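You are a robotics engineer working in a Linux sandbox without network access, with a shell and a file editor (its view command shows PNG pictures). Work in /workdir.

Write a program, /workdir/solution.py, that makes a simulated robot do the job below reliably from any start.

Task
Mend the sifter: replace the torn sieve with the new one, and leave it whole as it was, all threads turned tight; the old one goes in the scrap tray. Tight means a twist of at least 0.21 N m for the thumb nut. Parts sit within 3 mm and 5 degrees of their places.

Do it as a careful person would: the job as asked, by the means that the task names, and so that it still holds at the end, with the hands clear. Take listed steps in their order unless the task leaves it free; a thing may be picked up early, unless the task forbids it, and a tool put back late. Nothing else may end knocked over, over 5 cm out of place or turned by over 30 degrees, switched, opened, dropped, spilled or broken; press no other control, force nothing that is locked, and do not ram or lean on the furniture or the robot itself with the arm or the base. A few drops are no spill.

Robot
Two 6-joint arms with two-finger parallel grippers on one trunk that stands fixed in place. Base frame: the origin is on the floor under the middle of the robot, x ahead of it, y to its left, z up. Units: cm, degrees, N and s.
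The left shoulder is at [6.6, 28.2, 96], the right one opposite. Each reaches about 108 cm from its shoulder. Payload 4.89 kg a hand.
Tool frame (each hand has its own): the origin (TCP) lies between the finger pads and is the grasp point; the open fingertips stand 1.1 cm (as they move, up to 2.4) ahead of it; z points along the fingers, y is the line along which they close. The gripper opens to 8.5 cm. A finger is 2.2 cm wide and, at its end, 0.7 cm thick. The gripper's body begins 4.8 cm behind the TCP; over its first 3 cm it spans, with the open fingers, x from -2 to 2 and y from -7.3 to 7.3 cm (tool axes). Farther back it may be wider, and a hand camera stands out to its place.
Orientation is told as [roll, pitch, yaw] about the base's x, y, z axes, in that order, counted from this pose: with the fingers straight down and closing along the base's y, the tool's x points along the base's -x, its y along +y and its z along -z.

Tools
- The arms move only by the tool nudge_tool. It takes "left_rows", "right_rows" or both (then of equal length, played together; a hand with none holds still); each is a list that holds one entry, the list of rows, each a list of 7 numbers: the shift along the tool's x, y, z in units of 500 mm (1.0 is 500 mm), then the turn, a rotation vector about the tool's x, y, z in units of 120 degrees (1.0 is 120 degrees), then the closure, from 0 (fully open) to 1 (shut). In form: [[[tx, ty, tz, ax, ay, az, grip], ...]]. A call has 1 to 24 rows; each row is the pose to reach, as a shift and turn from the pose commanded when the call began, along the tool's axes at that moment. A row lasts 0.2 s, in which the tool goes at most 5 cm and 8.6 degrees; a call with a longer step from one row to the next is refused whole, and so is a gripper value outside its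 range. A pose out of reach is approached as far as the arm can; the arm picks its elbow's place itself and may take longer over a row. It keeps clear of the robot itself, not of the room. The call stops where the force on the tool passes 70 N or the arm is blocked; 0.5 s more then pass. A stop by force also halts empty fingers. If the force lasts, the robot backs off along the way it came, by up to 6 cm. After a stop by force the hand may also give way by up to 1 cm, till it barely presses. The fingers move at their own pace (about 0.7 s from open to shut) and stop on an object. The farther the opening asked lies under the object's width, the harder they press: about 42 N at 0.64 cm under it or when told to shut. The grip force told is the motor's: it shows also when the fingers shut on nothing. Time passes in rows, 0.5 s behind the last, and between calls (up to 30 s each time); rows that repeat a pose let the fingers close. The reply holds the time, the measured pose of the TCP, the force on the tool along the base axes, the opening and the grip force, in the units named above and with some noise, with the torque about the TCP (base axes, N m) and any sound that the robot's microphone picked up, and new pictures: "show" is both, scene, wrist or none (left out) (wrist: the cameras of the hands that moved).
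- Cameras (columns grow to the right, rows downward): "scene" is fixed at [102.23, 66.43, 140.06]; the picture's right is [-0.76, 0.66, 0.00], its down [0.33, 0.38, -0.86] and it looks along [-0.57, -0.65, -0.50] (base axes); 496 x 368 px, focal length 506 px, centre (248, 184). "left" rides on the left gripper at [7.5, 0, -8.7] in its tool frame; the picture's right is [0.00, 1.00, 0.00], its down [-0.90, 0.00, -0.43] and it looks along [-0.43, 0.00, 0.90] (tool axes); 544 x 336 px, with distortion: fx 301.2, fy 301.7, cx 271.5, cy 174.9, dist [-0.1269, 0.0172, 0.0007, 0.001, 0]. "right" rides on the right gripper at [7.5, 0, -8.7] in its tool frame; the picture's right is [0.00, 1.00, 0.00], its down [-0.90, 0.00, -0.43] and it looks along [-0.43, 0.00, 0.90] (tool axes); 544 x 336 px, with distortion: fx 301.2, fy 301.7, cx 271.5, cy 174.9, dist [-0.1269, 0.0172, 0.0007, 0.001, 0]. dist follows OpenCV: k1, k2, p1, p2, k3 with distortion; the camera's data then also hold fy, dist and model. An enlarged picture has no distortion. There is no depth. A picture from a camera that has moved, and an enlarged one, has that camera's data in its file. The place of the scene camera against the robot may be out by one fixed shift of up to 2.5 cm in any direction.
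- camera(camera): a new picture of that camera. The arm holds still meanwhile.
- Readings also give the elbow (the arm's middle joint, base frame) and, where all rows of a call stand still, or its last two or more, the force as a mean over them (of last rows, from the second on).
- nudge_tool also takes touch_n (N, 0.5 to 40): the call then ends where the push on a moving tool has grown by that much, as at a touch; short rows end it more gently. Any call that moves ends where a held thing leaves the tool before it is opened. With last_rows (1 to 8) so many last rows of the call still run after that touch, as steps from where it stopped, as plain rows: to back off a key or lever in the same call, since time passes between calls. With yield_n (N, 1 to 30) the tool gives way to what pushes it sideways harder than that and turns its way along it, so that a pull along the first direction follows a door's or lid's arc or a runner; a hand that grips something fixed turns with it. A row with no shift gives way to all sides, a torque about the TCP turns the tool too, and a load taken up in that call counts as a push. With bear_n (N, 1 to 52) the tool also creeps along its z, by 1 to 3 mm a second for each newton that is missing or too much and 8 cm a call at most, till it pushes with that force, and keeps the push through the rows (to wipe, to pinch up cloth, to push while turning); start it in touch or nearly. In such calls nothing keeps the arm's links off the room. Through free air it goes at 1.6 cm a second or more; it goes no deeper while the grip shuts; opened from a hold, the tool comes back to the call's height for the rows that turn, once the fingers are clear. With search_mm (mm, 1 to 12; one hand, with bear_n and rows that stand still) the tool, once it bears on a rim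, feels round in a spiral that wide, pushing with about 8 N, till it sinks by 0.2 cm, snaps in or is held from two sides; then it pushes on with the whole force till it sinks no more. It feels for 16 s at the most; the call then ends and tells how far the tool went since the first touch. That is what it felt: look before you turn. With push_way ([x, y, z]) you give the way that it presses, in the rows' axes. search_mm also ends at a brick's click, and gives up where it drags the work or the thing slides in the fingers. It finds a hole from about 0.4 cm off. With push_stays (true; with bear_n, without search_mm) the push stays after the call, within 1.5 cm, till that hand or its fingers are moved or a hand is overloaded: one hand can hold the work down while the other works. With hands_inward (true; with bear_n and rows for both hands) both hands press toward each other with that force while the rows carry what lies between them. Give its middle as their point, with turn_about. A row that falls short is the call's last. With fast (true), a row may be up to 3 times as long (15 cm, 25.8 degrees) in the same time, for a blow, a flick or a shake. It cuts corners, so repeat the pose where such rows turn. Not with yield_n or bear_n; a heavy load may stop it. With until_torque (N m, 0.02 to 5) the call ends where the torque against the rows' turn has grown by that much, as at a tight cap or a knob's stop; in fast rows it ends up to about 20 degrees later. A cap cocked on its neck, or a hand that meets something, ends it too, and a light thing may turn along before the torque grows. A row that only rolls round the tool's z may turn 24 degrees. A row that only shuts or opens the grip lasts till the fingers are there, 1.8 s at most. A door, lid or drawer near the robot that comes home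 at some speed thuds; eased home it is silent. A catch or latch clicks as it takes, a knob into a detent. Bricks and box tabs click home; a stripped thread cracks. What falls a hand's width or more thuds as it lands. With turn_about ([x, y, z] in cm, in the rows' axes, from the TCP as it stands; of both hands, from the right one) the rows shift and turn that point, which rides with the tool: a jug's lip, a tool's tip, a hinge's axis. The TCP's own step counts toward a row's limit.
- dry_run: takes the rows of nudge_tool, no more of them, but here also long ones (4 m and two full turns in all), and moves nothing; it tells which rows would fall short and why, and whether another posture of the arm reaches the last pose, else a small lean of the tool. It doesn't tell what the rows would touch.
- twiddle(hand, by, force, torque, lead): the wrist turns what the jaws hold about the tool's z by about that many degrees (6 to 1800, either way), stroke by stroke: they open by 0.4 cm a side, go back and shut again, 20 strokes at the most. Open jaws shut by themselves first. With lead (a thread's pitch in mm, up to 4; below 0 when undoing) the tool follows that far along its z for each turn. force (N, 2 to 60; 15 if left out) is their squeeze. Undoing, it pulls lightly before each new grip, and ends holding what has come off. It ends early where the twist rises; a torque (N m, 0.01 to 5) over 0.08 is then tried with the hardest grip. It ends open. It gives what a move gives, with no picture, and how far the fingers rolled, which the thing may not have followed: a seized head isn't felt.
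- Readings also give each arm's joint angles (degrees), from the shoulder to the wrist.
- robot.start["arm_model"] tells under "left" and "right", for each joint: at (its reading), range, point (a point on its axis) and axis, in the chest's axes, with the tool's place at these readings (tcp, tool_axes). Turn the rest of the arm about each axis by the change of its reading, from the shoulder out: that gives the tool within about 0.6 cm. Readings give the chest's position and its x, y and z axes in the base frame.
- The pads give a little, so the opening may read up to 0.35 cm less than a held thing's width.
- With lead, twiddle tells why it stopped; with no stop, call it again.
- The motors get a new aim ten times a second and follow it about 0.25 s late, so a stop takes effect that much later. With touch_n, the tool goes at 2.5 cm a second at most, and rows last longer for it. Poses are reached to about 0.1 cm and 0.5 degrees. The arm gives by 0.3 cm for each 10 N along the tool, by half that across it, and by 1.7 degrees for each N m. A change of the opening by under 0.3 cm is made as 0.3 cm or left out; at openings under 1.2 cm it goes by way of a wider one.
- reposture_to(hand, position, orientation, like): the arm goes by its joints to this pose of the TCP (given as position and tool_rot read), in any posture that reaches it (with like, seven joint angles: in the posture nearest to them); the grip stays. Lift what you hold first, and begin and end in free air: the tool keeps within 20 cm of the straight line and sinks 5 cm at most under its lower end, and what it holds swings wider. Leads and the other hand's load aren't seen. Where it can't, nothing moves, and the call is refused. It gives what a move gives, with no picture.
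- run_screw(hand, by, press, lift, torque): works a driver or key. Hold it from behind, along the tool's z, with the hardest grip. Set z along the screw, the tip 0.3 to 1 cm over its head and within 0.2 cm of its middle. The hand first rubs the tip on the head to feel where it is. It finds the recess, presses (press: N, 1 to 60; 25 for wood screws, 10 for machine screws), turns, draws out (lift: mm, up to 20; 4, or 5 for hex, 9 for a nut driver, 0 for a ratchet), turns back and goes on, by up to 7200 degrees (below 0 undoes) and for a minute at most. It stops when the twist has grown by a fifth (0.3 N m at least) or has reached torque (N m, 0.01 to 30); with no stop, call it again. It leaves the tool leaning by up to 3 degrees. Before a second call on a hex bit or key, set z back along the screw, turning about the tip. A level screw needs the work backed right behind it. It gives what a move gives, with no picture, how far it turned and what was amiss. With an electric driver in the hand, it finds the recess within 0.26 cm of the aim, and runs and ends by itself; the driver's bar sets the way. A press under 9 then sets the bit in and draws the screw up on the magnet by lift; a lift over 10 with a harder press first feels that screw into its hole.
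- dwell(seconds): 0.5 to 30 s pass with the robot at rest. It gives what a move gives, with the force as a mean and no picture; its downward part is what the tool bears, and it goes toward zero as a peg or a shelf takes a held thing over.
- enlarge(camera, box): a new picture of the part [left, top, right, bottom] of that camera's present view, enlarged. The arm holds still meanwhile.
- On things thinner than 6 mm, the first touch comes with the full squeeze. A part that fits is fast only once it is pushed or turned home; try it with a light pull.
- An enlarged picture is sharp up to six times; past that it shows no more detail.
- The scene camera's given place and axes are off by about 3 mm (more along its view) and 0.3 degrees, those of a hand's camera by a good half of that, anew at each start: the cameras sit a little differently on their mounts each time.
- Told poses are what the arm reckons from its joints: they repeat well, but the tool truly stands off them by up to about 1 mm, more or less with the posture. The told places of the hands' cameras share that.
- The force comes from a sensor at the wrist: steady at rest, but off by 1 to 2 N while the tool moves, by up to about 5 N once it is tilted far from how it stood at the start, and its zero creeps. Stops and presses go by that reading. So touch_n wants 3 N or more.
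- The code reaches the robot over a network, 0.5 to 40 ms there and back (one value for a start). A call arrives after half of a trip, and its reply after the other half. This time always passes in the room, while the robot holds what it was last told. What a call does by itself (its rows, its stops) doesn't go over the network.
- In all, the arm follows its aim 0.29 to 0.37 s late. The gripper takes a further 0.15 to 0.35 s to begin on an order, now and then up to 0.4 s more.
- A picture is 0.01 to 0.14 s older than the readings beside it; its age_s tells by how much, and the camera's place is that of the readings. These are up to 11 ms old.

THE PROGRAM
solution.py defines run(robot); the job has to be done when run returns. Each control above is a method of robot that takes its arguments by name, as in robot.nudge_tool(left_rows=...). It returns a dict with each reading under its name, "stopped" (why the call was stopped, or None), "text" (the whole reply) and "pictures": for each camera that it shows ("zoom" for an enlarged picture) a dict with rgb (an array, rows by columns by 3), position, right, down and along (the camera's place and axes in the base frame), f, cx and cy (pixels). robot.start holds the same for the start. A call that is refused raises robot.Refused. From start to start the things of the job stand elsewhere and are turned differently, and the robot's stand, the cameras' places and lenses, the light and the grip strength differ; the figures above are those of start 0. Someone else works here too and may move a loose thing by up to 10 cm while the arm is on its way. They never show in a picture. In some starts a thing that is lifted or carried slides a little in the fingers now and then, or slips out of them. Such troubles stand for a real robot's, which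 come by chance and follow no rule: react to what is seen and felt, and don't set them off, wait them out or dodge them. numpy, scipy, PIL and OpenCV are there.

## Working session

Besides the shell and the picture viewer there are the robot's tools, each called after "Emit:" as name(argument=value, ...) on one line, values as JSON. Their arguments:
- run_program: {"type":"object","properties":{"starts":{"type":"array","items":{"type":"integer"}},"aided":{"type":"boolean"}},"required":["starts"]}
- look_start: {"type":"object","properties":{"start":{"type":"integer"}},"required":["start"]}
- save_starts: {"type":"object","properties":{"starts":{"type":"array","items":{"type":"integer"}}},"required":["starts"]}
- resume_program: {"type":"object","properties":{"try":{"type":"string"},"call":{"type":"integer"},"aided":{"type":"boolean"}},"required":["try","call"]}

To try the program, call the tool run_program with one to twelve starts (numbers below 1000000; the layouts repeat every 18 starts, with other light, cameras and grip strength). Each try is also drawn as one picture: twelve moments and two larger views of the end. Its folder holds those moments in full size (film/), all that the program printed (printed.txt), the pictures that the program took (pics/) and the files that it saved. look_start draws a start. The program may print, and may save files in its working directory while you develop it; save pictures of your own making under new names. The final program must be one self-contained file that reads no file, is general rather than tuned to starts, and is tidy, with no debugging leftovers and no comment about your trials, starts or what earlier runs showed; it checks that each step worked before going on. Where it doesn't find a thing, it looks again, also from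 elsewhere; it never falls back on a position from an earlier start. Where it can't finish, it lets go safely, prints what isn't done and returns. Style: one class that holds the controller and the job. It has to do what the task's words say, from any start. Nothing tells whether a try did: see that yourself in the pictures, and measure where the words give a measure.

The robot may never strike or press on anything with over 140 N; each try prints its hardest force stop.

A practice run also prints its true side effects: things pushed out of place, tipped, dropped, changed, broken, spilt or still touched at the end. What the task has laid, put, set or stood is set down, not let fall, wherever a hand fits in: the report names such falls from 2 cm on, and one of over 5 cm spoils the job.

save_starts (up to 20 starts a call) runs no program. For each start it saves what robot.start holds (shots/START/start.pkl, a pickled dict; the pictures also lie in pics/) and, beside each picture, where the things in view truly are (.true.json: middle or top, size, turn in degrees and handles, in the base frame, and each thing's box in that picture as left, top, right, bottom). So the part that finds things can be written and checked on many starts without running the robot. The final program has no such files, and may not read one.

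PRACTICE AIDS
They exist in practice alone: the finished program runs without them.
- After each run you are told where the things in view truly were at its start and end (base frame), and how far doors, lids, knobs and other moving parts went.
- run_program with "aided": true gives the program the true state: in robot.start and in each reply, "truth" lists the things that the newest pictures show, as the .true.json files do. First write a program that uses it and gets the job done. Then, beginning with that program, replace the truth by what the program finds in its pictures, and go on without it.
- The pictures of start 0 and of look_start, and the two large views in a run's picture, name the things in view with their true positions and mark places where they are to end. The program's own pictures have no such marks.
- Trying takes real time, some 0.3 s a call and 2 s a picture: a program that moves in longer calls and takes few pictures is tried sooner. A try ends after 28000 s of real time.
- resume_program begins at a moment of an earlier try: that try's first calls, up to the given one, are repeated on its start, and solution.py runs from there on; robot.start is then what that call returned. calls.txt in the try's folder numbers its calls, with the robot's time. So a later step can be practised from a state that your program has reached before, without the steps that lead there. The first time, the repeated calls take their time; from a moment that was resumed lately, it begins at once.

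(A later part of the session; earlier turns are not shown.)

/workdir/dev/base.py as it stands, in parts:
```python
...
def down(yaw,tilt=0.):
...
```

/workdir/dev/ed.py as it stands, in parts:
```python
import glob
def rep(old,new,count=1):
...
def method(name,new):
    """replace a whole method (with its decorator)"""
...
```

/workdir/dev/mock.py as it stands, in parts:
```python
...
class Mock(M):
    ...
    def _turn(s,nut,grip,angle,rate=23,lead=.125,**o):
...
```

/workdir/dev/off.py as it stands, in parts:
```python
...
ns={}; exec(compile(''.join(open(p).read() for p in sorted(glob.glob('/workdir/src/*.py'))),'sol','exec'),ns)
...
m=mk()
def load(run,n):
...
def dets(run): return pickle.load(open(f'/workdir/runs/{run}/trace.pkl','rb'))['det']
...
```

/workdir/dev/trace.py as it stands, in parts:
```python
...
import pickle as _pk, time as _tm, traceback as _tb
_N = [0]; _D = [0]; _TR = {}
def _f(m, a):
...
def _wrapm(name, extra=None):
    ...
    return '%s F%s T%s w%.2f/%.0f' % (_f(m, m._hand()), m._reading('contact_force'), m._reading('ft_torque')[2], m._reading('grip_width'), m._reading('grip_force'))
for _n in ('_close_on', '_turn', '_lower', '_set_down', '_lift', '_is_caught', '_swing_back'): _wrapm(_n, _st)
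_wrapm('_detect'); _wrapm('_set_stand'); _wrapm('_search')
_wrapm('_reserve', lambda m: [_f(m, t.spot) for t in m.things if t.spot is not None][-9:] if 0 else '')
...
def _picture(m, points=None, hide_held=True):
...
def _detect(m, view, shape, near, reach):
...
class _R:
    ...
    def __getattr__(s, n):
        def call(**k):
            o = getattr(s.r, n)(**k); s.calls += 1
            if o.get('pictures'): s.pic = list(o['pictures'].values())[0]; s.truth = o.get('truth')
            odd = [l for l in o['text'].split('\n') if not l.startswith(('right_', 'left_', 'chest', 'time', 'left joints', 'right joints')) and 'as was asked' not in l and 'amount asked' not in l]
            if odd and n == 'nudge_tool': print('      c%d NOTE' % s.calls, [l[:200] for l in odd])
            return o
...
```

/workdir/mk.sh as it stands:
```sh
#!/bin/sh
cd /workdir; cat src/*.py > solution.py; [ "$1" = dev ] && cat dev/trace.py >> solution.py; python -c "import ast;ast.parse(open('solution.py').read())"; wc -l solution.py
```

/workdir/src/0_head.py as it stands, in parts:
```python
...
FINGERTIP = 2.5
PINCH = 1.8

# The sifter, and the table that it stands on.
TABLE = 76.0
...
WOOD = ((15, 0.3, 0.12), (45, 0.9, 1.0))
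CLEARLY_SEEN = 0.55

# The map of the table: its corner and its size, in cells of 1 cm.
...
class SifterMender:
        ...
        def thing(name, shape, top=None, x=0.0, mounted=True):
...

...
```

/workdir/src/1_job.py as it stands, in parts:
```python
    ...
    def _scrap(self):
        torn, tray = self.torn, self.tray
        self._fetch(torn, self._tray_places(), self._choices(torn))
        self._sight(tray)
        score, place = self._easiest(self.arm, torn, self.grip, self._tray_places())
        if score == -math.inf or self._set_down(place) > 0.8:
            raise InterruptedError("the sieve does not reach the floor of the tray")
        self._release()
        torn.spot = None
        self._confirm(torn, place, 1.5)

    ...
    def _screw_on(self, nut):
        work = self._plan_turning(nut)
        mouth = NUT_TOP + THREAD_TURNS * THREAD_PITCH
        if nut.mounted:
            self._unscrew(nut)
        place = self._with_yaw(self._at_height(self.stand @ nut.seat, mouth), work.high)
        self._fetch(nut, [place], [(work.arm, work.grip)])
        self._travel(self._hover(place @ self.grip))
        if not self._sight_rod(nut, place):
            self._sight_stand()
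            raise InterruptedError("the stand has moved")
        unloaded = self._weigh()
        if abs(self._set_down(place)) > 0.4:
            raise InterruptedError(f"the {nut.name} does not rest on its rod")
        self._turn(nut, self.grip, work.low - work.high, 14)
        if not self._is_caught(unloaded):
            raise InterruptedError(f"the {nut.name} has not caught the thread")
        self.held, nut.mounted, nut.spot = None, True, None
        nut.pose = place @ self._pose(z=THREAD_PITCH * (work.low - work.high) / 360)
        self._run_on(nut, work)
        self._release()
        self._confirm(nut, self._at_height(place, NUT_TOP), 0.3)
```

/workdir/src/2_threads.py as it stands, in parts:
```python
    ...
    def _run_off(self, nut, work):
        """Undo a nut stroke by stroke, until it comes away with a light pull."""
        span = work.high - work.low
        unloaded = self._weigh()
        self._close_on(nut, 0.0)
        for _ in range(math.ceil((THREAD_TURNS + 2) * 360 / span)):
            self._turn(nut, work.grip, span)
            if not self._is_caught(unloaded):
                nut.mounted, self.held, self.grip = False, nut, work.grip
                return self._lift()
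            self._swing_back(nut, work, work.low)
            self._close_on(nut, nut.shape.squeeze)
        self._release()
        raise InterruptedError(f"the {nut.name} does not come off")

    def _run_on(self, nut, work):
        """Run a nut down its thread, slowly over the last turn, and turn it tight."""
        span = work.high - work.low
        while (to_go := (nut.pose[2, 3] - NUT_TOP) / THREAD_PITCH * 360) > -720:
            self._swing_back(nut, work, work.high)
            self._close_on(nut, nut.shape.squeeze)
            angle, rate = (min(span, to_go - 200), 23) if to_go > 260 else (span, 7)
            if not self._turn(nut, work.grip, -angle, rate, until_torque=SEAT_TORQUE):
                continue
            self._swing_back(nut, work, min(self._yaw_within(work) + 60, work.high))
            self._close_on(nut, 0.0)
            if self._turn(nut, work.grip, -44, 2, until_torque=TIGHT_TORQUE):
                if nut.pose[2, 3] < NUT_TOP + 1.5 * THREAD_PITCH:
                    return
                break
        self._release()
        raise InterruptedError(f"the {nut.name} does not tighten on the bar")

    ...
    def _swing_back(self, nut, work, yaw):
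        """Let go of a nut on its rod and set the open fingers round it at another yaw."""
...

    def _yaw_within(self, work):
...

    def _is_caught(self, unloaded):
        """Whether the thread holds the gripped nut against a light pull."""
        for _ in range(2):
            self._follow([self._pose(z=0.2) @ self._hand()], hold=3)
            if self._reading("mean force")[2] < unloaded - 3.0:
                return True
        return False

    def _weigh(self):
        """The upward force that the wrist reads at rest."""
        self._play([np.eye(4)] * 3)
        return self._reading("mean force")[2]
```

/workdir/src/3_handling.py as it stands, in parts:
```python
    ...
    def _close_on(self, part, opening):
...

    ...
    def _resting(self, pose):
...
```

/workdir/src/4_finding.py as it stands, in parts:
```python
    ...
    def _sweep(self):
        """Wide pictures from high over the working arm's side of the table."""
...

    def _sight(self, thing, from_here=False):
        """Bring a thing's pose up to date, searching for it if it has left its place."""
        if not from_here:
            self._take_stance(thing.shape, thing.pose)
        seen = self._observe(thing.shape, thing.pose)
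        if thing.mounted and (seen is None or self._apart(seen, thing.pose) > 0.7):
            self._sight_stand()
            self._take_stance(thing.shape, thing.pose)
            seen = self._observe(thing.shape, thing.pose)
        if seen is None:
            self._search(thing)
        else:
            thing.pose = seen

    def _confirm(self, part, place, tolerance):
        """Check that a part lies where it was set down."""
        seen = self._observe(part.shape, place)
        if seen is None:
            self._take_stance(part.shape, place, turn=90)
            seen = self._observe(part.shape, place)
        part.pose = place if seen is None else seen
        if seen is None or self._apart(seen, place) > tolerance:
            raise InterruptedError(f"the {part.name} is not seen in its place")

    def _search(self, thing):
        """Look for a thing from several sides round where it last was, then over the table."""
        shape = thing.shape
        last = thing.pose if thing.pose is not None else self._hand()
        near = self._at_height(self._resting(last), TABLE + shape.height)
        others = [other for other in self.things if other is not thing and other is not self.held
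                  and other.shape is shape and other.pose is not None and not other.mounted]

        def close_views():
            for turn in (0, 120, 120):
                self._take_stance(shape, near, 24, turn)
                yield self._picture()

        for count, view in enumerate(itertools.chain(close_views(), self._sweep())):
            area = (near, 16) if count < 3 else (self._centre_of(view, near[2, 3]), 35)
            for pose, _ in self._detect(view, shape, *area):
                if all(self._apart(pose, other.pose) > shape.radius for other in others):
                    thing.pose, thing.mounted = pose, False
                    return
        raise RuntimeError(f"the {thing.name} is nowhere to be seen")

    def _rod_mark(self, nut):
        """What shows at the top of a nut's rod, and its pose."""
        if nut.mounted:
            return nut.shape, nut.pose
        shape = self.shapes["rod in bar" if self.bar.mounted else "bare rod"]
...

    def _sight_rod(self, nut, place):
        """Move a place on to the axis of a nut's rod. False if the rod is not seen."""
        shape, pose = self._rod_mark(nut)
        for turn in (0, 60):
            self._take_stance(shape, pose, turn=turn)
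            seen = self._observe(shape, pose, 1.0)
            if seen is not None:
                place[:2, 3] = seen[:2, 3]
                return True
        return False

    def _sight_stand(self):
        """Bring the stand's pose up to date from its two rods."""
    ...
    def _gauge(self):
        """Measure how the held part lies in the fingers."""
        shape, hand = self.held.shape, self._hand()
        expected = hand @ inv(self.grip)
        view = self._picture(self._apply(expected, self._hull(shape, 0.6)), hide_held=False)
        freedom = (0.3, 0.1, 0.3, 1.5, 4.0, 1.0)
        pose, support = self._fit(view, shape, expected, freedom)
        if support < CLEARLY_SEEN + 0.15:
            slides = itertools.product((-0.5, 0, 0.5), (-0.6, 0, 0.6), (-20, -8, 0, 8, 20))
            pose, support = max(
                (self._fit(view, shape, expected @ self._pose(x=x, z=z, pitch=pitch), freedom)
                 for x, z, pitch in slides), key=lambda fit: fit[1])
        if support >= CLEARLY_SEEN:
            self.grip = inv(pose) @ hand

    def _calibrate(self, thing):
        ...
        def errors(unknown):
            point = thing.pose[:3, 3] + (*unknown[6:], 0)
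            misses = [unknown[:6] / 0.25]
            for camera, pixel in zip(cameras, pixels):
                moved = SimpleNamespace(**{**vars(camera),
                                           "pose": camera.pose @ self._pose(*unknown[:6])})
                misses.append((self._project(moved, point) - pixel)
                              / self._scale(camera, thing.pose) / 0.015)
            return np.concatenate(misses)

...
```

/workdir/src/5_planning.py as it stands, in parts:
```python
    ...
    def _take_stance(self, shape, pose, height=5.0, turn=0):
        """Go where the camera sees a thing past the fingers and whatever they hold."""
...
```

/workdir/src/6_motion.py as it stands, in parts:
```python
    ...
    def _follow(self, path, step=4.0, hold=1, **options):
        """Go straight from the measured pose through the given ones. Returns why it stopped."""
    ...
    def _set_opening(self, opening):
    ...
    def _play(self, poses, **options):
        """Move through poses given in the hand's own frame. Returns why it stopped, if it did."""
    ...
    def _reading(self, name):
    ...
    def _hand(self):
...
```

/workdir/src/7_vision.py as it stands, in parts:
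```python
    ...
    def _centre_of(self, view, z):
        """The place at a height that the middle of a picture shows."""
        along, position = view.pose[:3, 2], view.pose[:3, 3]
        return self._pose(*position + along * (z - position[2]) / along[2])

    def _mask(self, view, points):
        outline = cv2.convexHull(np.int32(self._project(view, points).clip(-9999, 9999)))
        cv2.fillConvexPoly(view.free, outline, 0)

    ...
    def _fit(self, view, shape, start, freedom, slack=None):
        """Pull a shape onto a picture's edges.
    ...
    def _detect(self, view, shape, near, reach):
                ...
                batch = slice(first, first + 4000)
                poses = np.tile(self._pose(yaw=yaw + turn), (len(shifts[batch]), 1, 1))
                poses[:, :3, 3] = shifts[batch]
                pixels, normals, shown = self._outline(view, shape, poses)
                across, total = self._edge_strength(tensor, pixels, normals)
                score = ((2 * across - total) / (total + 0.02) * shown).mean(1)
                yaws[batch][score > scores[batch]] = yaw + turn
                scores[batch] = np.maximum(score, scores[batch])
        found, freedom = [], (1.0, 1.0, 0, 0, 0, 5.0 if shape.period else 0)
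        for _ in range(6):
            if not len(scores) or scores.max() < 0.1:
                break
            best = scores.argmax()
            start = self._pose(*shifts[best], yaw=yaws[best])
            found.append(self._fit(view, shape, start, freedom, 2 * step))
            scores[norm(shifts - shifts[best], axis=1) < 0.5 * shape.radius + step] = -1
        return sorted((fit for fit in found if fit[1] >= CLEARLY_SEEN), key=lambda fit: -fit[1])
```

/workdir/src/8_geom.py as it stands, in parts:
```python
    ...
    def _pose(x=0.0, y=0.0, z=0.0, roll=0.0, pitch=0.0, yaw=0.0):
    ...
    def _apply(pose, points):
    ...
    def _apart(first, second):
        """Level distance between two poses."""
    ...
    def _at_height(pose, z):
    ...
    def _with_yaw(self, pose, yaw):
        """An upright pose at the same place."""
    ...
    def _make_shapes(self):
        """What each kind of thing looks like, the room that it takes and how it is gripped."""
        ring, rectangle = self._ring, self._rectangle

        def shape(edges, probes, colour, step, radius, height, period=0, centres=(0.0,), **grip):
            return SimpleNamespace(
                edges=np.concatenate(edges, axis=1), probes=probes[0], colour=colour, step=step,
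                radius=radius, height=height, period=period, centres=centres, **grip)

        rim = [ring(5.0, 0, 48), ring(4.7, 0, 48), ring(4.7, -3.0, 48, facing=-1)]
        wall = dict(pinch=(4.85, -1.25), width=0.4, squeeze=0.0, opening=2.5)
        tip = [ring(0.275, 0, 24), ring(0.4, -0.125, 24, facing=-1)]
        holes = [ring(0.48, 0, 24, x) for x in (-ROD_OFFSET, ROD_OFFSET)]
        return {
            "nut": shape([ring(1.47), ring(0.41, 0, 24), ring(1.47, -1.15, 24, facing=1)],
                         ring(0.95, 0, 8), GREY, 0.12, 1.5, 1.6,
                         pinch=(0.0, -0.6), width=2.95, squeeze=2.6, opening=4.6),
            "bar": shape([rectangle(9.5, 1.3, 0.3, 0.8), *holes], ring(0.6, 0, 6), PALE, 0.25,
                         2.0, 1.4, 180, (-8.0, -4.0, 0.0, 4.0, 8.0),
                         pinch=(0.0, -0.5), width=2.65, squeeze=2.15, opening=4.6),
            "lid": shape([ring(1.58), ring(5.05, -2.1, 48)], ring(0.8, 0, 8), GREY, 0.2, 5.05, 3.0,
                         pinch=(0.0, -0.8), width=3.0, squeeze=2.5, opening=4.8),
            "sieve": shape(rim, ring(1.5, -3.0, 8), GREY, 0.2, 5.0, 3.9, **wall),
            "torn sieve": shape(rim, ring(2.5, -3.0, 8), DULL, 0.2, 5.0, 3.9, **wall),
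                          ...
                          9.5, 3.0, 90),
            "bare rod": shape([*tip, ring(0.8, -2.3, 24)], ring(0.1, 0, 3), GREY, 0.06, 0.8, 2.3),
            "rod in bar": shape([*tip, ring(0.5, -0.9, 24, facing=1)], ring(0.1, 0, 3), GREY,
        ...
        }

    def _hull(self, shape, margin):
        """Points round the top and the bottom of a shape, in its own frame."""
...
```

```bash
cd /workdir && cat > /tmp/e.py <<'EOF'
import sys; sys.path.insert(0,'dev')
from ed import *
rep('''rim = [ring(5.0, 0, 48), ring(4.7, 0, 48), ring(4.7, -3.0, 48, facing=-1)]''','''rim = [ring(5.02, 0, 48), ring(4.76, 0, 48), ring(4.68, -3.15, 48, facing=-1)]''')
rep('''shape([ring(1.58), ring(5.05, -2.1, 48)]''','''shape([ring(1.47, -0.05), ring(4.98, -2.15, 48)]''')
rep('''ring(0.8, -2.3, 24)], ring(0.1, 0, 3)''','''ring(0.76, -2.3, 24)], ring(0.1, 0, 3)''')
rep('''        found, freedom = [], (1.0, 1.0, 0, 0, 0, 5.0 if shape.period else 0)
''','''        found, freedom = [], (1.0, 1.0, 0.3, 0, 0, 5.0 if shape.period else 0)
''')
rep('''            start = self._pose(*shifts[best], yaw=yaws[best])
            found.append(self._fit(view, shape, start, freedom, 2 * step))
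''','''            starts = [self._along_ray(view, self._pose(*shifts[best], yaw=yaws[best]), z + error)
                      for error in ((0, -0.6, 0.6) if self.arm.correction is None else (0,))]
            pose, support = max((self._fit(view, shape, start, freedom, 2 * step)
                                 for start in starts), key=lambda fit: fit[1])
            found.append((self._along_ray(view, pose, z), support))
''')
rep('''    def _mask(self, view, points):''','''    def _along_ray(self, view, pose, z):
        """A pose moved along the line of sight to a height."""
        ray = pose[:3, 3] - view.pose[:3, 3]
        return self._pose(*ray * (z - pose[2, 3]) / ray[2]) @ pose

    def _mask(self, view, points):''')
rep('''        along, position = view.pose[:3, 2], view.pose[:3, 3]
        return self._pose(*position + along * (z - position[2]) / along[2])
''','''        return self._along_ray(view, self._pose(*view.pose[:3, 3] + view.pose[:3, 2]), z)
''')
rep("misses = [unknown[:6] / 0.25]","misses = [unknown[:6] / (0.2, 0.2, 0.5, 0.2, 0.2, 0.2)]")
EOF
python /tmp/e.py
cat > dev/redo.py <<'EOF'
"""re-run the logged detections with the present source"""
from off import *
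for run in sys.argv[1:]:
    for n,sh,near,reach,r in dets(run):
        v=load(run,n); m.arm=SimpleNamespace(correction=np.eye(4) if v.d['cal'] else None)
        t=time.time(); ns['CLEARLY_SEEN']=0.45; r2=m._detect(v,m.shapes[sh],near,reach)
        f=lambda r:' '.join('(%.2f %.2f q%.2f)'%(p[0,3],p[1,3],q) for p,q in r[:3])
        if r or r2: print(run[-3:],n,int(v.d['cal']),sh,reach,f(r),'=>',f(r2))
EOF
python dev/redo.py 012_start100 012_start103 | grep -v " nut 1"
```

```text
100 0 0 nut 35 (73.00 24.29 q0.58) (74.81 28.84 q0.56) => (73.00 24.29 q0.58) (74.82 28.84 q0.56) (73.77 29.34 q0.50)
100 0 0 sieve 35 (57.95 35.75 q0.77) => (57.94 35.75 q0.79) (86.19 56.80 q0.48)
100 1 0 nut 35 (76.56 18.08 q0.99) => (76.56 18.08 q0.97) (92.16 32.29 q0.51) (60.31 20.49 q0.45)
100 1 0 sieve 35 (58.10 35.84 q0.77) => (58.09 35.89 q0.76) (108.57 47.90 q0.50) (112.23 25.17 q0.48)
100 2 0 nut 35 (76.50 18.23 q0.87) => (76.51 18.22 q0.89)
100 2 0 tray 35 (83.59 -1.40 q0.87) => (83.68 -1.30 q0.93) (78.43 -3.38 q0.48)
100 3 0 nut 35 (76.58 18.20 q0.92) (60.57 19.42 q0.73) => (76.60 18.20 q0.93) (60.57 19.41 q0.76) (64.25 24.75 q0.45)
100 3 0 sieve 35 (57.93 35.65 q0.71) => (57.88 35.68 q0.73)
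100 3 0 tray 35 (83.55 -1.65 q0.93) (79.42 -5.81 q0.61) => (83.49 -1.59 q1.00) (79.31 -5.84 q0.64) (79.67 2.24 q0.51)
100 4 0 nut 35 (60.57 19.50 q0.94) (76.59 18.29 q0.82) => (60.57 19.50 q0.94) (76.58 18.29 q0.83) (75.42 17.93 q0.46)
100 4 0 sieve 35 (57.88 35.63 q0.82) => (57.85 35.72 q0.80) (94.99 16.52 q0.52)
100 4 0 tray 35 (83.22 -1.84 q0.77) => (83.22 -1.68 q0.93) (87.15 2.19 q0.53)
100 5 0 nut 35 (76.53 18.31 q0.97) (60.52 19.54 q0.85) => (76.53 18.31 q0.97) (60.52 19.55 q0.83)
100 5 0 sieve 35 (58.18 35.58 q0.62) => (58.16 35.62 q0.61)
100 5 0 tray 35 (82.94 -1.48 q0.90) => (82.94 -1.49 q0.93) (78.84 -6.28 q0.57) (78.56 2.73 q0.53)
100 17 1 bar 1.5 (68.39 19.04 q0.68) (67.34 19.12 q0.59) (69.32 18.97 q0.56) => (68.33 19.04 q0.80) (69.35 18.97 q0.60) (67.35 19.12 q0.59)
100 19 1 lid 1.5  => (68.33 19.05 q0.93)
100 20 1 bare rod 1.0 (60.35 19.66 q0.75) => (60.37 19.66 q0.85)
100 21 1 bare rod 1.0 (76.25 18.47 q0.78) => (76.30 18.47 q0.93)
100 22 1 lid 1.5  => (68.30 19.07 q0.82)
100 23 1 lid 16  => (77.35 35.22 q0.50) (83.08 31.33 q0.49)
100 24 1 lid 16  => (83.42 31.28 q0.50) (81.79 20.77 q0.47) (77.67 35.15 q0.46)
100 26 1 lid 35 (59.10 35.55 q0.57) => (59.12 35.56 q0.56) (89.87 58.79 q0.50)
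103 0 0 nut 35  => (44.66 30.39 q0.46)
103 0 0 sieve 35 (54.00 24.97 q0.88) => (53.98 24.95 q0.89)
103 1 0 nut 35 (84.00 19.62 q0.75) => (84.03 19.66 q0.73) (54.00 35.16 q0.53) (70.70 33.36 q0.53)
103 1 0 sieve 35 (54.23 25.14 q0.87) => (54.24 25.11 q0.91)
103 2 0 nut 35 (68.01 6.98 q0.94) (100.03 19.49 q0.61) => (68.01 6.98 q0.94) (100.03 19.49 q0.61)
103 2 0 sieve 35  => (114.98 33.95 q0.53) (119.03 10.35 q0.45)
103 3 0 nut 35 (70.86 -8.97 q0.97) (68.04 6.84 q0.93) (83.70 8.35 q0.58) => (70.86 -8.97 q0.97) (68.03 6.85 q0.94) (83.70 8.34 q0.59)
103 3 0 sieve 35 (54.27 25.06 q0.72) => (54.21 25.07 q0.78) (104.63 7.27 q0.53) (101.99 3.63 q0.45)
103 3 0 tray 35  => (88.31 -12.72 q0.60)
103 4 0 nut 35 (68.12 6.81 q0.99) => (68.12 6.81 q0.99) (67.03 6.85 q0.51) (77.88 3.69 q0.47)
103 4 0 sieve 35 (54.21 24.93 q0.76) => (54.25 25.00 q0.89)
103 4 0 tray 35  => (94.91 -18.14 q0.57)
103 5 0 nut 35 (70.93 -8.82 q0.94) (68.13 6.94 q0.82) => (70.95 -8.82 q0.97) (68.14 6.94 q0.83) (87.08 4.91 q0.50)
103 5 0 sieve 35 (54.48 24.98 q0.85) => (54.49 25.02 q0.89) (102.16 2.66 q0.45)
103 5 0 tray 35 (89.97 -16.03 q0.85) => (89.91 -15.94 q0.89) (94.38 -11.58 q0.55) (95.70 -18.16 q0.46)
103 17 1 bar 1.5 (69.76 -1.14 q0.87) (69.95 -2.17 q0.64) (69.57 -0.11 q0.56) => (69.76 -1.14 q0.87) (69.95 -2.19 q0.63) (69.58 -0.15 q0.57)
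103 19 1 lid 1.5 (69.76 -1.03 q0.59) => (69.76 -1.15 q0.74)
103 21 1 sieve 1.5 (69.77 -1.12 q0.62) => (69.76 -1.15 q0.89)
103 23 0 torn sieve 1.5  => (70.15 -0.99 q1.00)
103 24 0 bare rod 1.0 (68.68 6.84 q0.82) => (68.64 6.84 q0.74)
103 25 0 bare rod 1.0 (71.86 -8.87 q0.93) => (71.89 -8.87 q0.93)
103 26 0 torn sieve 1.5  => (70.11 -1.00 q1.00)
103 27 0 torn sieve 16 (69.40 -1.98 q0.56) => (69.05 -1.05 q0.56)
103 31 0 torn sieve 1.0  => (70.47 -1.99 q0.47)
103 32 0 torn sieve 1.0  => (70.43 -2.57 q0.48)
103 33 0 torn sieve 1.0  => (68.56 -2.36 q0.47)
```

```bash
cd /workdir && cat > /tmp/e.py <<'EOF'
import sys; sys.path.insert(0,'dev')
from ed import *
method('_sight','''
    def _sight(self, thing, from_here=False):
        """Bring a thing's pose up to date, searching for it if it has left its place."""
        seen = self._observe(thing.shape, thing.pose) if from_here else None
        if seen is None:
            seen = self._inspect(thing.shape, thing.pose)
        tolerance = 1.0 if self.arm.correction is None else 0.35
        if thing.mounted and (seen is None or self._apart(seen, thing.pose) > tolerance):
            self._sight_stand()
            seen = self._inspect(thing.shape, thing.pose)
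        if seen is None:
            self._search(thing)
        else:
            thing.pose = seen
''')
method('_confirm','''
    def _confirm(self, part, place, tolerance):
        """Check that a part lies where it was set down."""
        seen = self._observe(part.shape, place)
        if seen is None or self._apart(seen, place) > tolerance:
            seen = self._inspect(part.shape, place)
        part.pose = place if seen is None else seen
        if seen is None or self._apart(seen, place) > tolerance:
            raise InterruptedError(f"the {part.name} is not seen in its place")
''')
method('_search','''
    def _search(self, thing):
        """Look for a thing from several sides round where it last was, then over the table."""
        shape = thing.shape
        last = thing.pose if thing.pose is not None else self._hand()
        near = self._at_height(self._resting(last), TABLE + shape.height)
        tried = [other.pose for other in self.things if other.pose is not None
                 and all(other is not skipped for skipped in (thing, self.held, self.tray))]

        def close_views():
            for turn in (0, 120, 120):
                self._take_stance(shape, near, 24, turn)
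                yield self._picture()

        for count, view in enumerate(itertools.chain(close_views(), self._sweep())):
            area = (near, 16) if count < 3 else (self._centre_of(view, near[2, 3]), 35)
            for pose, _ in self._detect(view, shape, *area):
                if all(self._apart(pose, other) > 2.0 for other in tried):
                    seen = self._inspect(shape, pose)
                    if seen is not None:
                        thing.pose, thing.mounted = seen, False
                        return
                    tried.append(pose)
        raise RuntimeError(f"the {thing.name} is nowhere to be seen")
''')
method('_sight_rod','''
    def _sight_rod(self, nut, place):
        """Move a place on to the axis of a nut's rod. False if the rod is not seen."""
        seen = self._inspect(*self._rod_mark(nut), reach=1.0)
        if seen is not None:
            place[:2, 3] = seen[:2, 3]
        return seen is not None
''')
method('_observe','''
    def _inspect(self, shape, near, reach=1.5):
        """The pose of a thing close to where it is expected, from one of two sides; or None."""
        for turn in (0, 90):
            self._take_stance(shape, near, turn=turn)
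            if (seen := self._observe(shape, near, reach)) is not None:
                return seen
        return None

    def _observe(self, shape, near, reach=1.5):
        """The pose of a thing close to where it is expected, from where the hand is; or None."""
        view = self._picture(self._apply(near, self._hull(shape, reach)))
        seen = self._detect(view, shape, near, reach)
        return seen[0][0] if seen and seen[0][1] >= CLEARLY_SEEN else None
''')
rep("CLEARLY_SEEN = 0.55\n","\n# The share of a thing's outline that a picture has to bear out.\nGLIMPSED, CLEARLY_SEEN = 0.55, 0.65\n")
rep("return sorted((fit for fit in found if fit[1] >= CLEARLY_SEEN)","return sorted((fit for fit in found if fit[1] >= GLIMPSED)")
rep("if support < CLEARLY_SEEN + 0.15:","if support < CLEARLY_SEEN + 0.1:")
# gentler pull test, re-centring on the nut
method('_is_caught','''
    def _is_caught(self, unloaded):
        """Whether the thread holds the gripped nut against a light pull."""
        for _ in range(3):
            self._follow([self._pose(z=0.15) @ self._hand()], hold=3)
            if self._reading("mean force")[2] < unloaded[2] - 3.0:
                return True
        return False
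''')
method('_weigh','''
    def _weigh(self):
        """The force that the wrist reads at rest."""
        self._play([np.eye(4)] * 3)
        return np.array(self._reading("mean force"))
''')
method('_swing_back','''
    def _regrip(self, nut, work, yaw, opening):
        """Take a new grip on a nut on its rod, at another yaw, without pushing it sideways."""
        self._set_opening(nut.shape.width + 1.2)
        self._turn(nut, work.grip, yaw - self._yaw_within(work), lead=0.0)
        self._follow([self._with_yaw(nut.pose, yaw) @ work.grip], hold=3)
        unloaded = np.array(self._reading("mean force"))
        self._close_on(nut, opening)
        push = (self._weigh() - unloaded) @ self._hand()[:3, 1]
        if abs(push) > 1.5:
            shift = np.clip(GIVE * push, -0.25, 0.25)
            self._play([self._pose(y=shift)] * 2)
            nut.pose = self._pose(*shift * self._hand()[:3, 1]) @ nut.pose
''')
rep('''            self._swing_back(nut, work, work.low)
            self._close_on(nut, nut.shape.squeeze)
''','''            self._regrip(nut, work, work.low, nut.shape.squeeze)
''')
rep('''            self._swing_back(nut, work, work.high)
            self._close_on(nut, nut.shape.squeeze)
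''','''            self._regrip(nut, work, work.high, nut.shape.squeeze)
''')
rep('''            self._swing_back(nut, work, min(self._yaw_within(work) + 60, work.high))
            self._close_on(nut, 0.0)
''','''            self._regrip(nut, work, min(self._yaw_within(work) + 60, work.high), 0.0)
''')
rep("PINCH = 1.8\n","PINCH = 1.8\nGIVE = 0.035\n")
EOF
python /tmp/e.py; sed -i "s/'_swing_back'/'_regrip'/" dev/trace.py; grep -n "mean force\|_swing_back\|_weigh" dev/mock.py | head; ./mk.sh dev; timeout 500 python dev/mock.py 0 7 2>&1 | tail -8
```

```text
23:        v=M._values(H); s.st=dict(s.st); s.st.update({h+'_position':v[:3].round(2).tolist(),h+'_tool_rot':v[3:].round(1).tolist(),h+'_grip_width':8.5*(1-r[6]),'stopped':None,h+'_mean force':[0,0,0]})
1212 solution.py
0 sim 731 calls 378 pics 52 cpu 3 [8, 2, 3] first:l0 second:l0 clamp:l0 lid:l0 upper:l0 torn:l0 new:l0 upper:l0 lid:l0 clamp:l0 0 []
7 sim 784 calls 402 pics 61 cpu 5 [6, 5, 1] first:l0 second:l0 clamp:l0 lid:l0 upper:l0 torn:l8 torn:r25 new:l0 upper:l0 lid:l0 clamp:l0 0 []
```

```bash
cd /workdir && python - <<'EOF'
s=open('dev/trace.py').read()
s=s.replace("_N = [0];","""import builtins as _bi
def print(*a):
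    with open('log.txt', 'a') as f: _bi.print(*a, file=f)
    if not str(a[0]).startswith((' ', 'Done')): _bi.print(*a)
_N = [0];""")
s=s.replace("""            odd = [l""","""            if o.get('truth'): _TR.setdefault('truth', []).append((s.calls, o['time'], o['truth']))
            odd = [l""")
s=s.replace("""_wrapm('_detect');""","""_wrapm('_detect'); _wrapm('_release', _st); _wrapm('_confirm');""")
open('dev/trace.py','w').write(s)
EOF
cat > lg.sh <<'EOF'
#!/bin/sh
# lg.sh run [from-pattern]  : compact log
awk -v p="${2:-.}" '$0~p{f=1} f' runs/$1/log.txt | grep -v " turn(.*False\|regrip\|is_caught.*True\|close_on.*nut\|set_down\|reserve\| 35) ->\|release" | sed 's/0\.0 0\.0 //g; s/ -> None//; s/ thumb//' | cut -c1-170
EOF
chmod +x lg.sh; ./mk.sh dev
```

```text
1217 solution.py
```

Emit:
run_program(starts=[100,103], aided=true)

```text
start 100: the program ran to its end; ended at 5 s after 3 calls; force stops 0; side effects: none; picture: runs/013_start100/film.png
truly, at the start (base frame, cm): sifter stand middle [68.3, 19.0, 86.0], turned -4.0 degrees; sieve pan middle [68.3, 19.0, 79.7], turned -4.0 degrees; blue sieve middle [68.3, 19.0, 82.9], turned -4.0 degrees; new sieve middle [58.0, 35.9, 77.9], turned -125.0 degrees; red sieve middle [68.3, 19.0, 89.3], turned -4.0 degrees; sieve lid middle [68.3, 19.0, 92.2], turned -4.0 degrees; clamp bar middle [68.3, 19.0, 94.4], turned -4.0 degrees; thumb nut middle [60.3, 19.6, 95.9], turned -4.0 degrees; thumb nut middle [76.3, 18.4, 95.9], turned -4.0 degrees; torn sieve middle [68.3, 19.0, 86.1], turned -4.0 degrees; scrap tray top [83.4, -1.4, 76.4], turned -45.0 degrees
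truly, at the end (base frame, cm): sifter stand middle [68.3, 19.0, 86.0], turned -4.0 degrees; sieve pan middle [68.3, 19.0, 79.7], turned -4.0 degrees; blue sieve middle [68.3, 19.0, 82.9], turned -4.0 degrees; new sieve middle [58.0, 35.9, 77.9], turned -125.0 degrees; red sieve middle [68.3, 19.0, 89.3], turned -4.0 degrees; sieve lid middle [68.3, 19.0, 92.2], turned -4.0 degrees; clamp bar middle [68.3, 19.0, 94.4], turned -4.0 degrees; thumb nut middle [60.3, 19.6, 95.9], turned -4.0 degrees; thumb nut middle [76.3, 18.4, 95.9], turned -4.0 degrees; torn sieve middle [68.3, 19.0, 86.1], turned -4.0 degrees; scrap tray top [83.4, -1.4, 76.4], turned -45.0 degrees
Traceback (most recent call last):
  File "solution.py", line 1215, in run
    try: m.run()
         ~~~~~^^
  File "solution.py", line 111, in run
    self._attempt(*steps[0])
    ~~~~~~~~~~~~~^^^^^^^^^^^
  File "solution.py", line 123, in _attempt
    return step(*arguments)
  File "solution.py", line 148, in _survey
    for view in self._sweep():
                ~~~~~~~~~~~^^
  File "solution.py", line 422, in _sweep
    yield self._picture()
          ~~~~~~~~~~~~~^^
  File "solution.py", line 1192, in _picture
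    v = _op(m, points, hide_held); v.n = _N[0]; _N[0] += 1
  File "solution.py", line 888, in _picture
    picture = self.robot.camera(camera=arm.name)["pictures"][arm.name]
              ~~~~~~~~~~~~~~~~~^^^^^^^^^^^^^^^^^
  File "solution.py", line 1208, in call
    if o.get('truth'): _TR.setdefault('truth', []).append((s.calls, o['time'], o['truth']))
                                                                    ~^^^^^^^^
KeyError: 'time'

start 103: the program ran to its end; ended at 5 s after 3 calls; force stops 0; side effects: none; picture: runs/013_start103/film.png
truly, at the start (base frame, cm): sifter stand middle [69.8, -0.8, 86.0], turned -80.0 degrees; sieve pan middle [69.8, -0.8, 79.7], turned -80.0 degrees; blue sieve middle [69.8, -0.8, 82.9], turned -80.0 degrees; new sieve middle [54.5, 25.2, 77.9], turned 78.0 degrees; red sieve middle [69.8, -0.8, 89.3], turned -80.0 degrees; sieve lid middle [69.8, -0.8, 92.2], turned -80.0 degrees; clamp bar middle [69.8, -0.8, 94.4], turned -80.0 degrees; thumb nut middle [68.3, 7.0, 95.9], turned -80.0 degrees; thumb nut middle [71.2, -8.7, 95.9], turned -80.0 degrees; torn sieve middle [69.8, -0.8, 86.1], turned -80.0 degrees; scrap tray top [90.5, -15.6, 76.4], turned -45.0 degrees
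truly, at the end (base frame, cm): sifter stand middle [69.8, -0.8, 86.0], turned -80.0 degrees; sieve pan middle [69.8, -0.8, 79.7], turned -80.0 degrees; blue sieve middle [69.8, -0.8, 82.9], turned -80.0 degrees; new sieve middle [54.5, 25.2, 77.9], turned 78.0 degrees; red sieve middle [69.8, -0.8, 89.3], turned -80.0 degrees; sieve lid middle [69.8, -0.8, 92.2], turned -80.0 degrees; clamp bar middle [69.8, -0.8, 94.4], turned -80.0 degrees; thumb nut middle [68.3, 7.0, 95.9], turned -80.0 degrees; thumb nut middle [71.2, -8.7, 95.9], turned -80.0 degrees; torn sieve middle [69.8, -0.8, 86.1], turned -80.0 degrees; scrap tray top [90.5, -15.6, 76.4], turned -45.0 degrees
Traceback (most recent call last):
  File "solution.py", line 1215, in run
    try: m.run()
         ~~~~~^^
  File "solution.py", line 111, in run
    self._attempt(*steps[0])
    ~~~~~~~~~~~~~^^^^^^^^^^^
  File "solution.py", line 123, in _attempt
    return step(*arguments)
  File "solution.py", line 148, in _survey
    for view in self._sweep():
                ~~~~~~~~~~~^^
  File "solution.py", line 422, in _sweep
    yield self._picture()
          ~~~~~~~~~~~~~^^
  File "solution.py", line 1192, in _picture
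    v = _op(m, points, hide_held); v.n = _N[0]; _N[0] += 1
  File "solution.py", line 888, in _picture
    picture = self.robot.camera(camera=arm.name)["pictures"][arm.name]
              ~~~~~~~~~~~~~~~~~^^^^^^^^^^^^^^^^^
  File "solution.py", line 1208, in call
    if o.get('truth'): _TR.setdefault('truth', []).append((s.calls, o['time'], o['truth']))
                                                                    ~^^^^^^^^
KeyError: 'time'
```

```bash
cd /workdir && sed -i "s/o\['time'\], o\['truth'\]/o.get('time'), o['truth']/" dev/trace.py && ./mk.sh dev
```

```text
1217 solution.py
```

Emit:
run_program(starts=[100,103], aided=true)

```text
start 100: the program ran to its end; ended at 2249 s after 1142 calls; force stops 0; side effects: none; picture: runs/014_start100/film.png
truly, at the start (base frame, cm): sifter stand middle [68.3, 19.0, 86.0], turned -4.0 degrees; sieve pan middle [68.3, 19.0, 79.7], turned -4.0 degrees; blue sieve middle [68.3, 19.0, 82.9], turned -4.0 degrees; new sieve middle [58.0, 35.9, 77.9], turned -125.0 degrees; red sieve middle [68.3, 19.0, 89.3], turned -4.0 degrees; sieve lid middle [68.3, 19.0, 92.2], turned -4.0 degrees; clamp bar middle [68.3, 19.0, 94.4], turned -4.0 degrees; thumb nut middle [60.3, 19.6, 95.9], turned -4.0 degrees; thumb nut middle [76.3, 18.4, 95.9], turned -4.0 degrees; torn sieve middle [68.3, 19.0, 86.1], turned -4.0 degrees; scrap tray top [83.4, -1.4, 76.4], turned -45.0 degrees
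truly, at the end (base frame, cm): sifter stand middle [66.2, 19.3, 86.0], turned -6.0 degrees; sieve pan middle [66.2, 19.4, 79.7], turned -6.0 degrees; blue sieve middle [66.2, 19.4, 82.9], turned -6.0 degrees; new sieve middle [66.2, 19.4, 86.1], turned -129.0 degrees; red sieve middle [66.2, 19.4, 89.3], turned -7.0 degrees; sieve lid middle [66.2, 19.5, 92.2], turned -7.0 degrees; clamp bar middle [66.2, 19.4, 94.4], turned -6.0 degrees; thumb nut middle [58.2, 20.2, 95.9], turned 90.0 degrees; thumb nut middle [74.1, 18.5, 95.9], turned 81.0 degrees; torn sieve middle [83.2, -1.4, 78.3], turned -25.0 degrees; scrap tray top [83.4, -1.4, 76.4], turned -45.0 degrees
Trying again to unscrew the second nut: the second nut has moved
Trying again to screw the first nut tight: the first nut is not seen in its place
Trying again to screw the first nut tight: the first nut is not seen in its place
Trying again to screw the first nut tight: the first nut is not seen in its place
Trying again to screw the first nut tight: the rods of the stand are not in sight
Trying again to screw the first nut tight: the first nut is not seen in its place
Trying again to screw the second nut tight: the stand has moved

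start 103: the program ran to its end; ended at 1513 s after 797 calls; force stops 0; side effects: none; picture: runs/014_start103/film.png
truly, at the start (base frame, cm): sifter stand middle [69.8, -0.8, 86.0], turned -80.0 degrees; sieve pan middle [69.8, -0.8, 79.7], turned -80.0 degrees; blue sieve middle [69.8, -0.8, 82.9], turned -80.0 degrees; new sieve middle [54.5, 25.2, 77.9], turned 78.0 degrees; red sieve middle [69.8, -0.8, 89.3], turned -80.0 degrees; sieve lid middle [69.8, -0.8, 92.2], turned -80.0 degrees; clamp bar middle [69.8, -0.8, 94.4], turned -80.0 degrees; thumb nut middle [68.3, 7.0, 95.9], turned -80.0 degrees; thumb nut middle [71.2, -8.7, 95.9], turned -80.0 degrees; torn sieve middle [69.8, -0.8, 86.1], turned -80.0 degrees; scrap tray top [90.5, -15.6, 76.4], turned -45.0 degrees
truly, at the end (base frame, cm): sifter stand middle [69.9, -0.4, 86.0], turned -81.0 degrees; sieve pan middle [69.9, -0.3, 79.7], turned -81.0 degrees; blue sieve middle [69.9, -0.3, 82.9], turned -81.0 degrees; new sieve middle [70.0, -0.3, 86.1], turned -5.0 degrees; red sieve middle [70.0, -0.3, 89.3], turned -82.0 degrees; sieve lid middle [69.9, -0.3, 92.2], turned -81.0 degrees; clamp bar middle [69.8, -0.3, 94.4], turned -81.0 degrees; thumb nut middle [68.6, 7.5, 95.9], turned -171.0 degrees; thumb nut middle [71.1, -8.3, 95.9], turned -91.0 degrees; torn sieve middle [90.3, -15.3, 78.3], turned 16.0 degrees; scrap tray top [90.5, -15.6, 76.4], turned -45.0 degrees
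Trying again to screw the first nut tight: the first nut is not seen in its place
Trying again to screw the first nut tight: the first nut is not seen in its place
```

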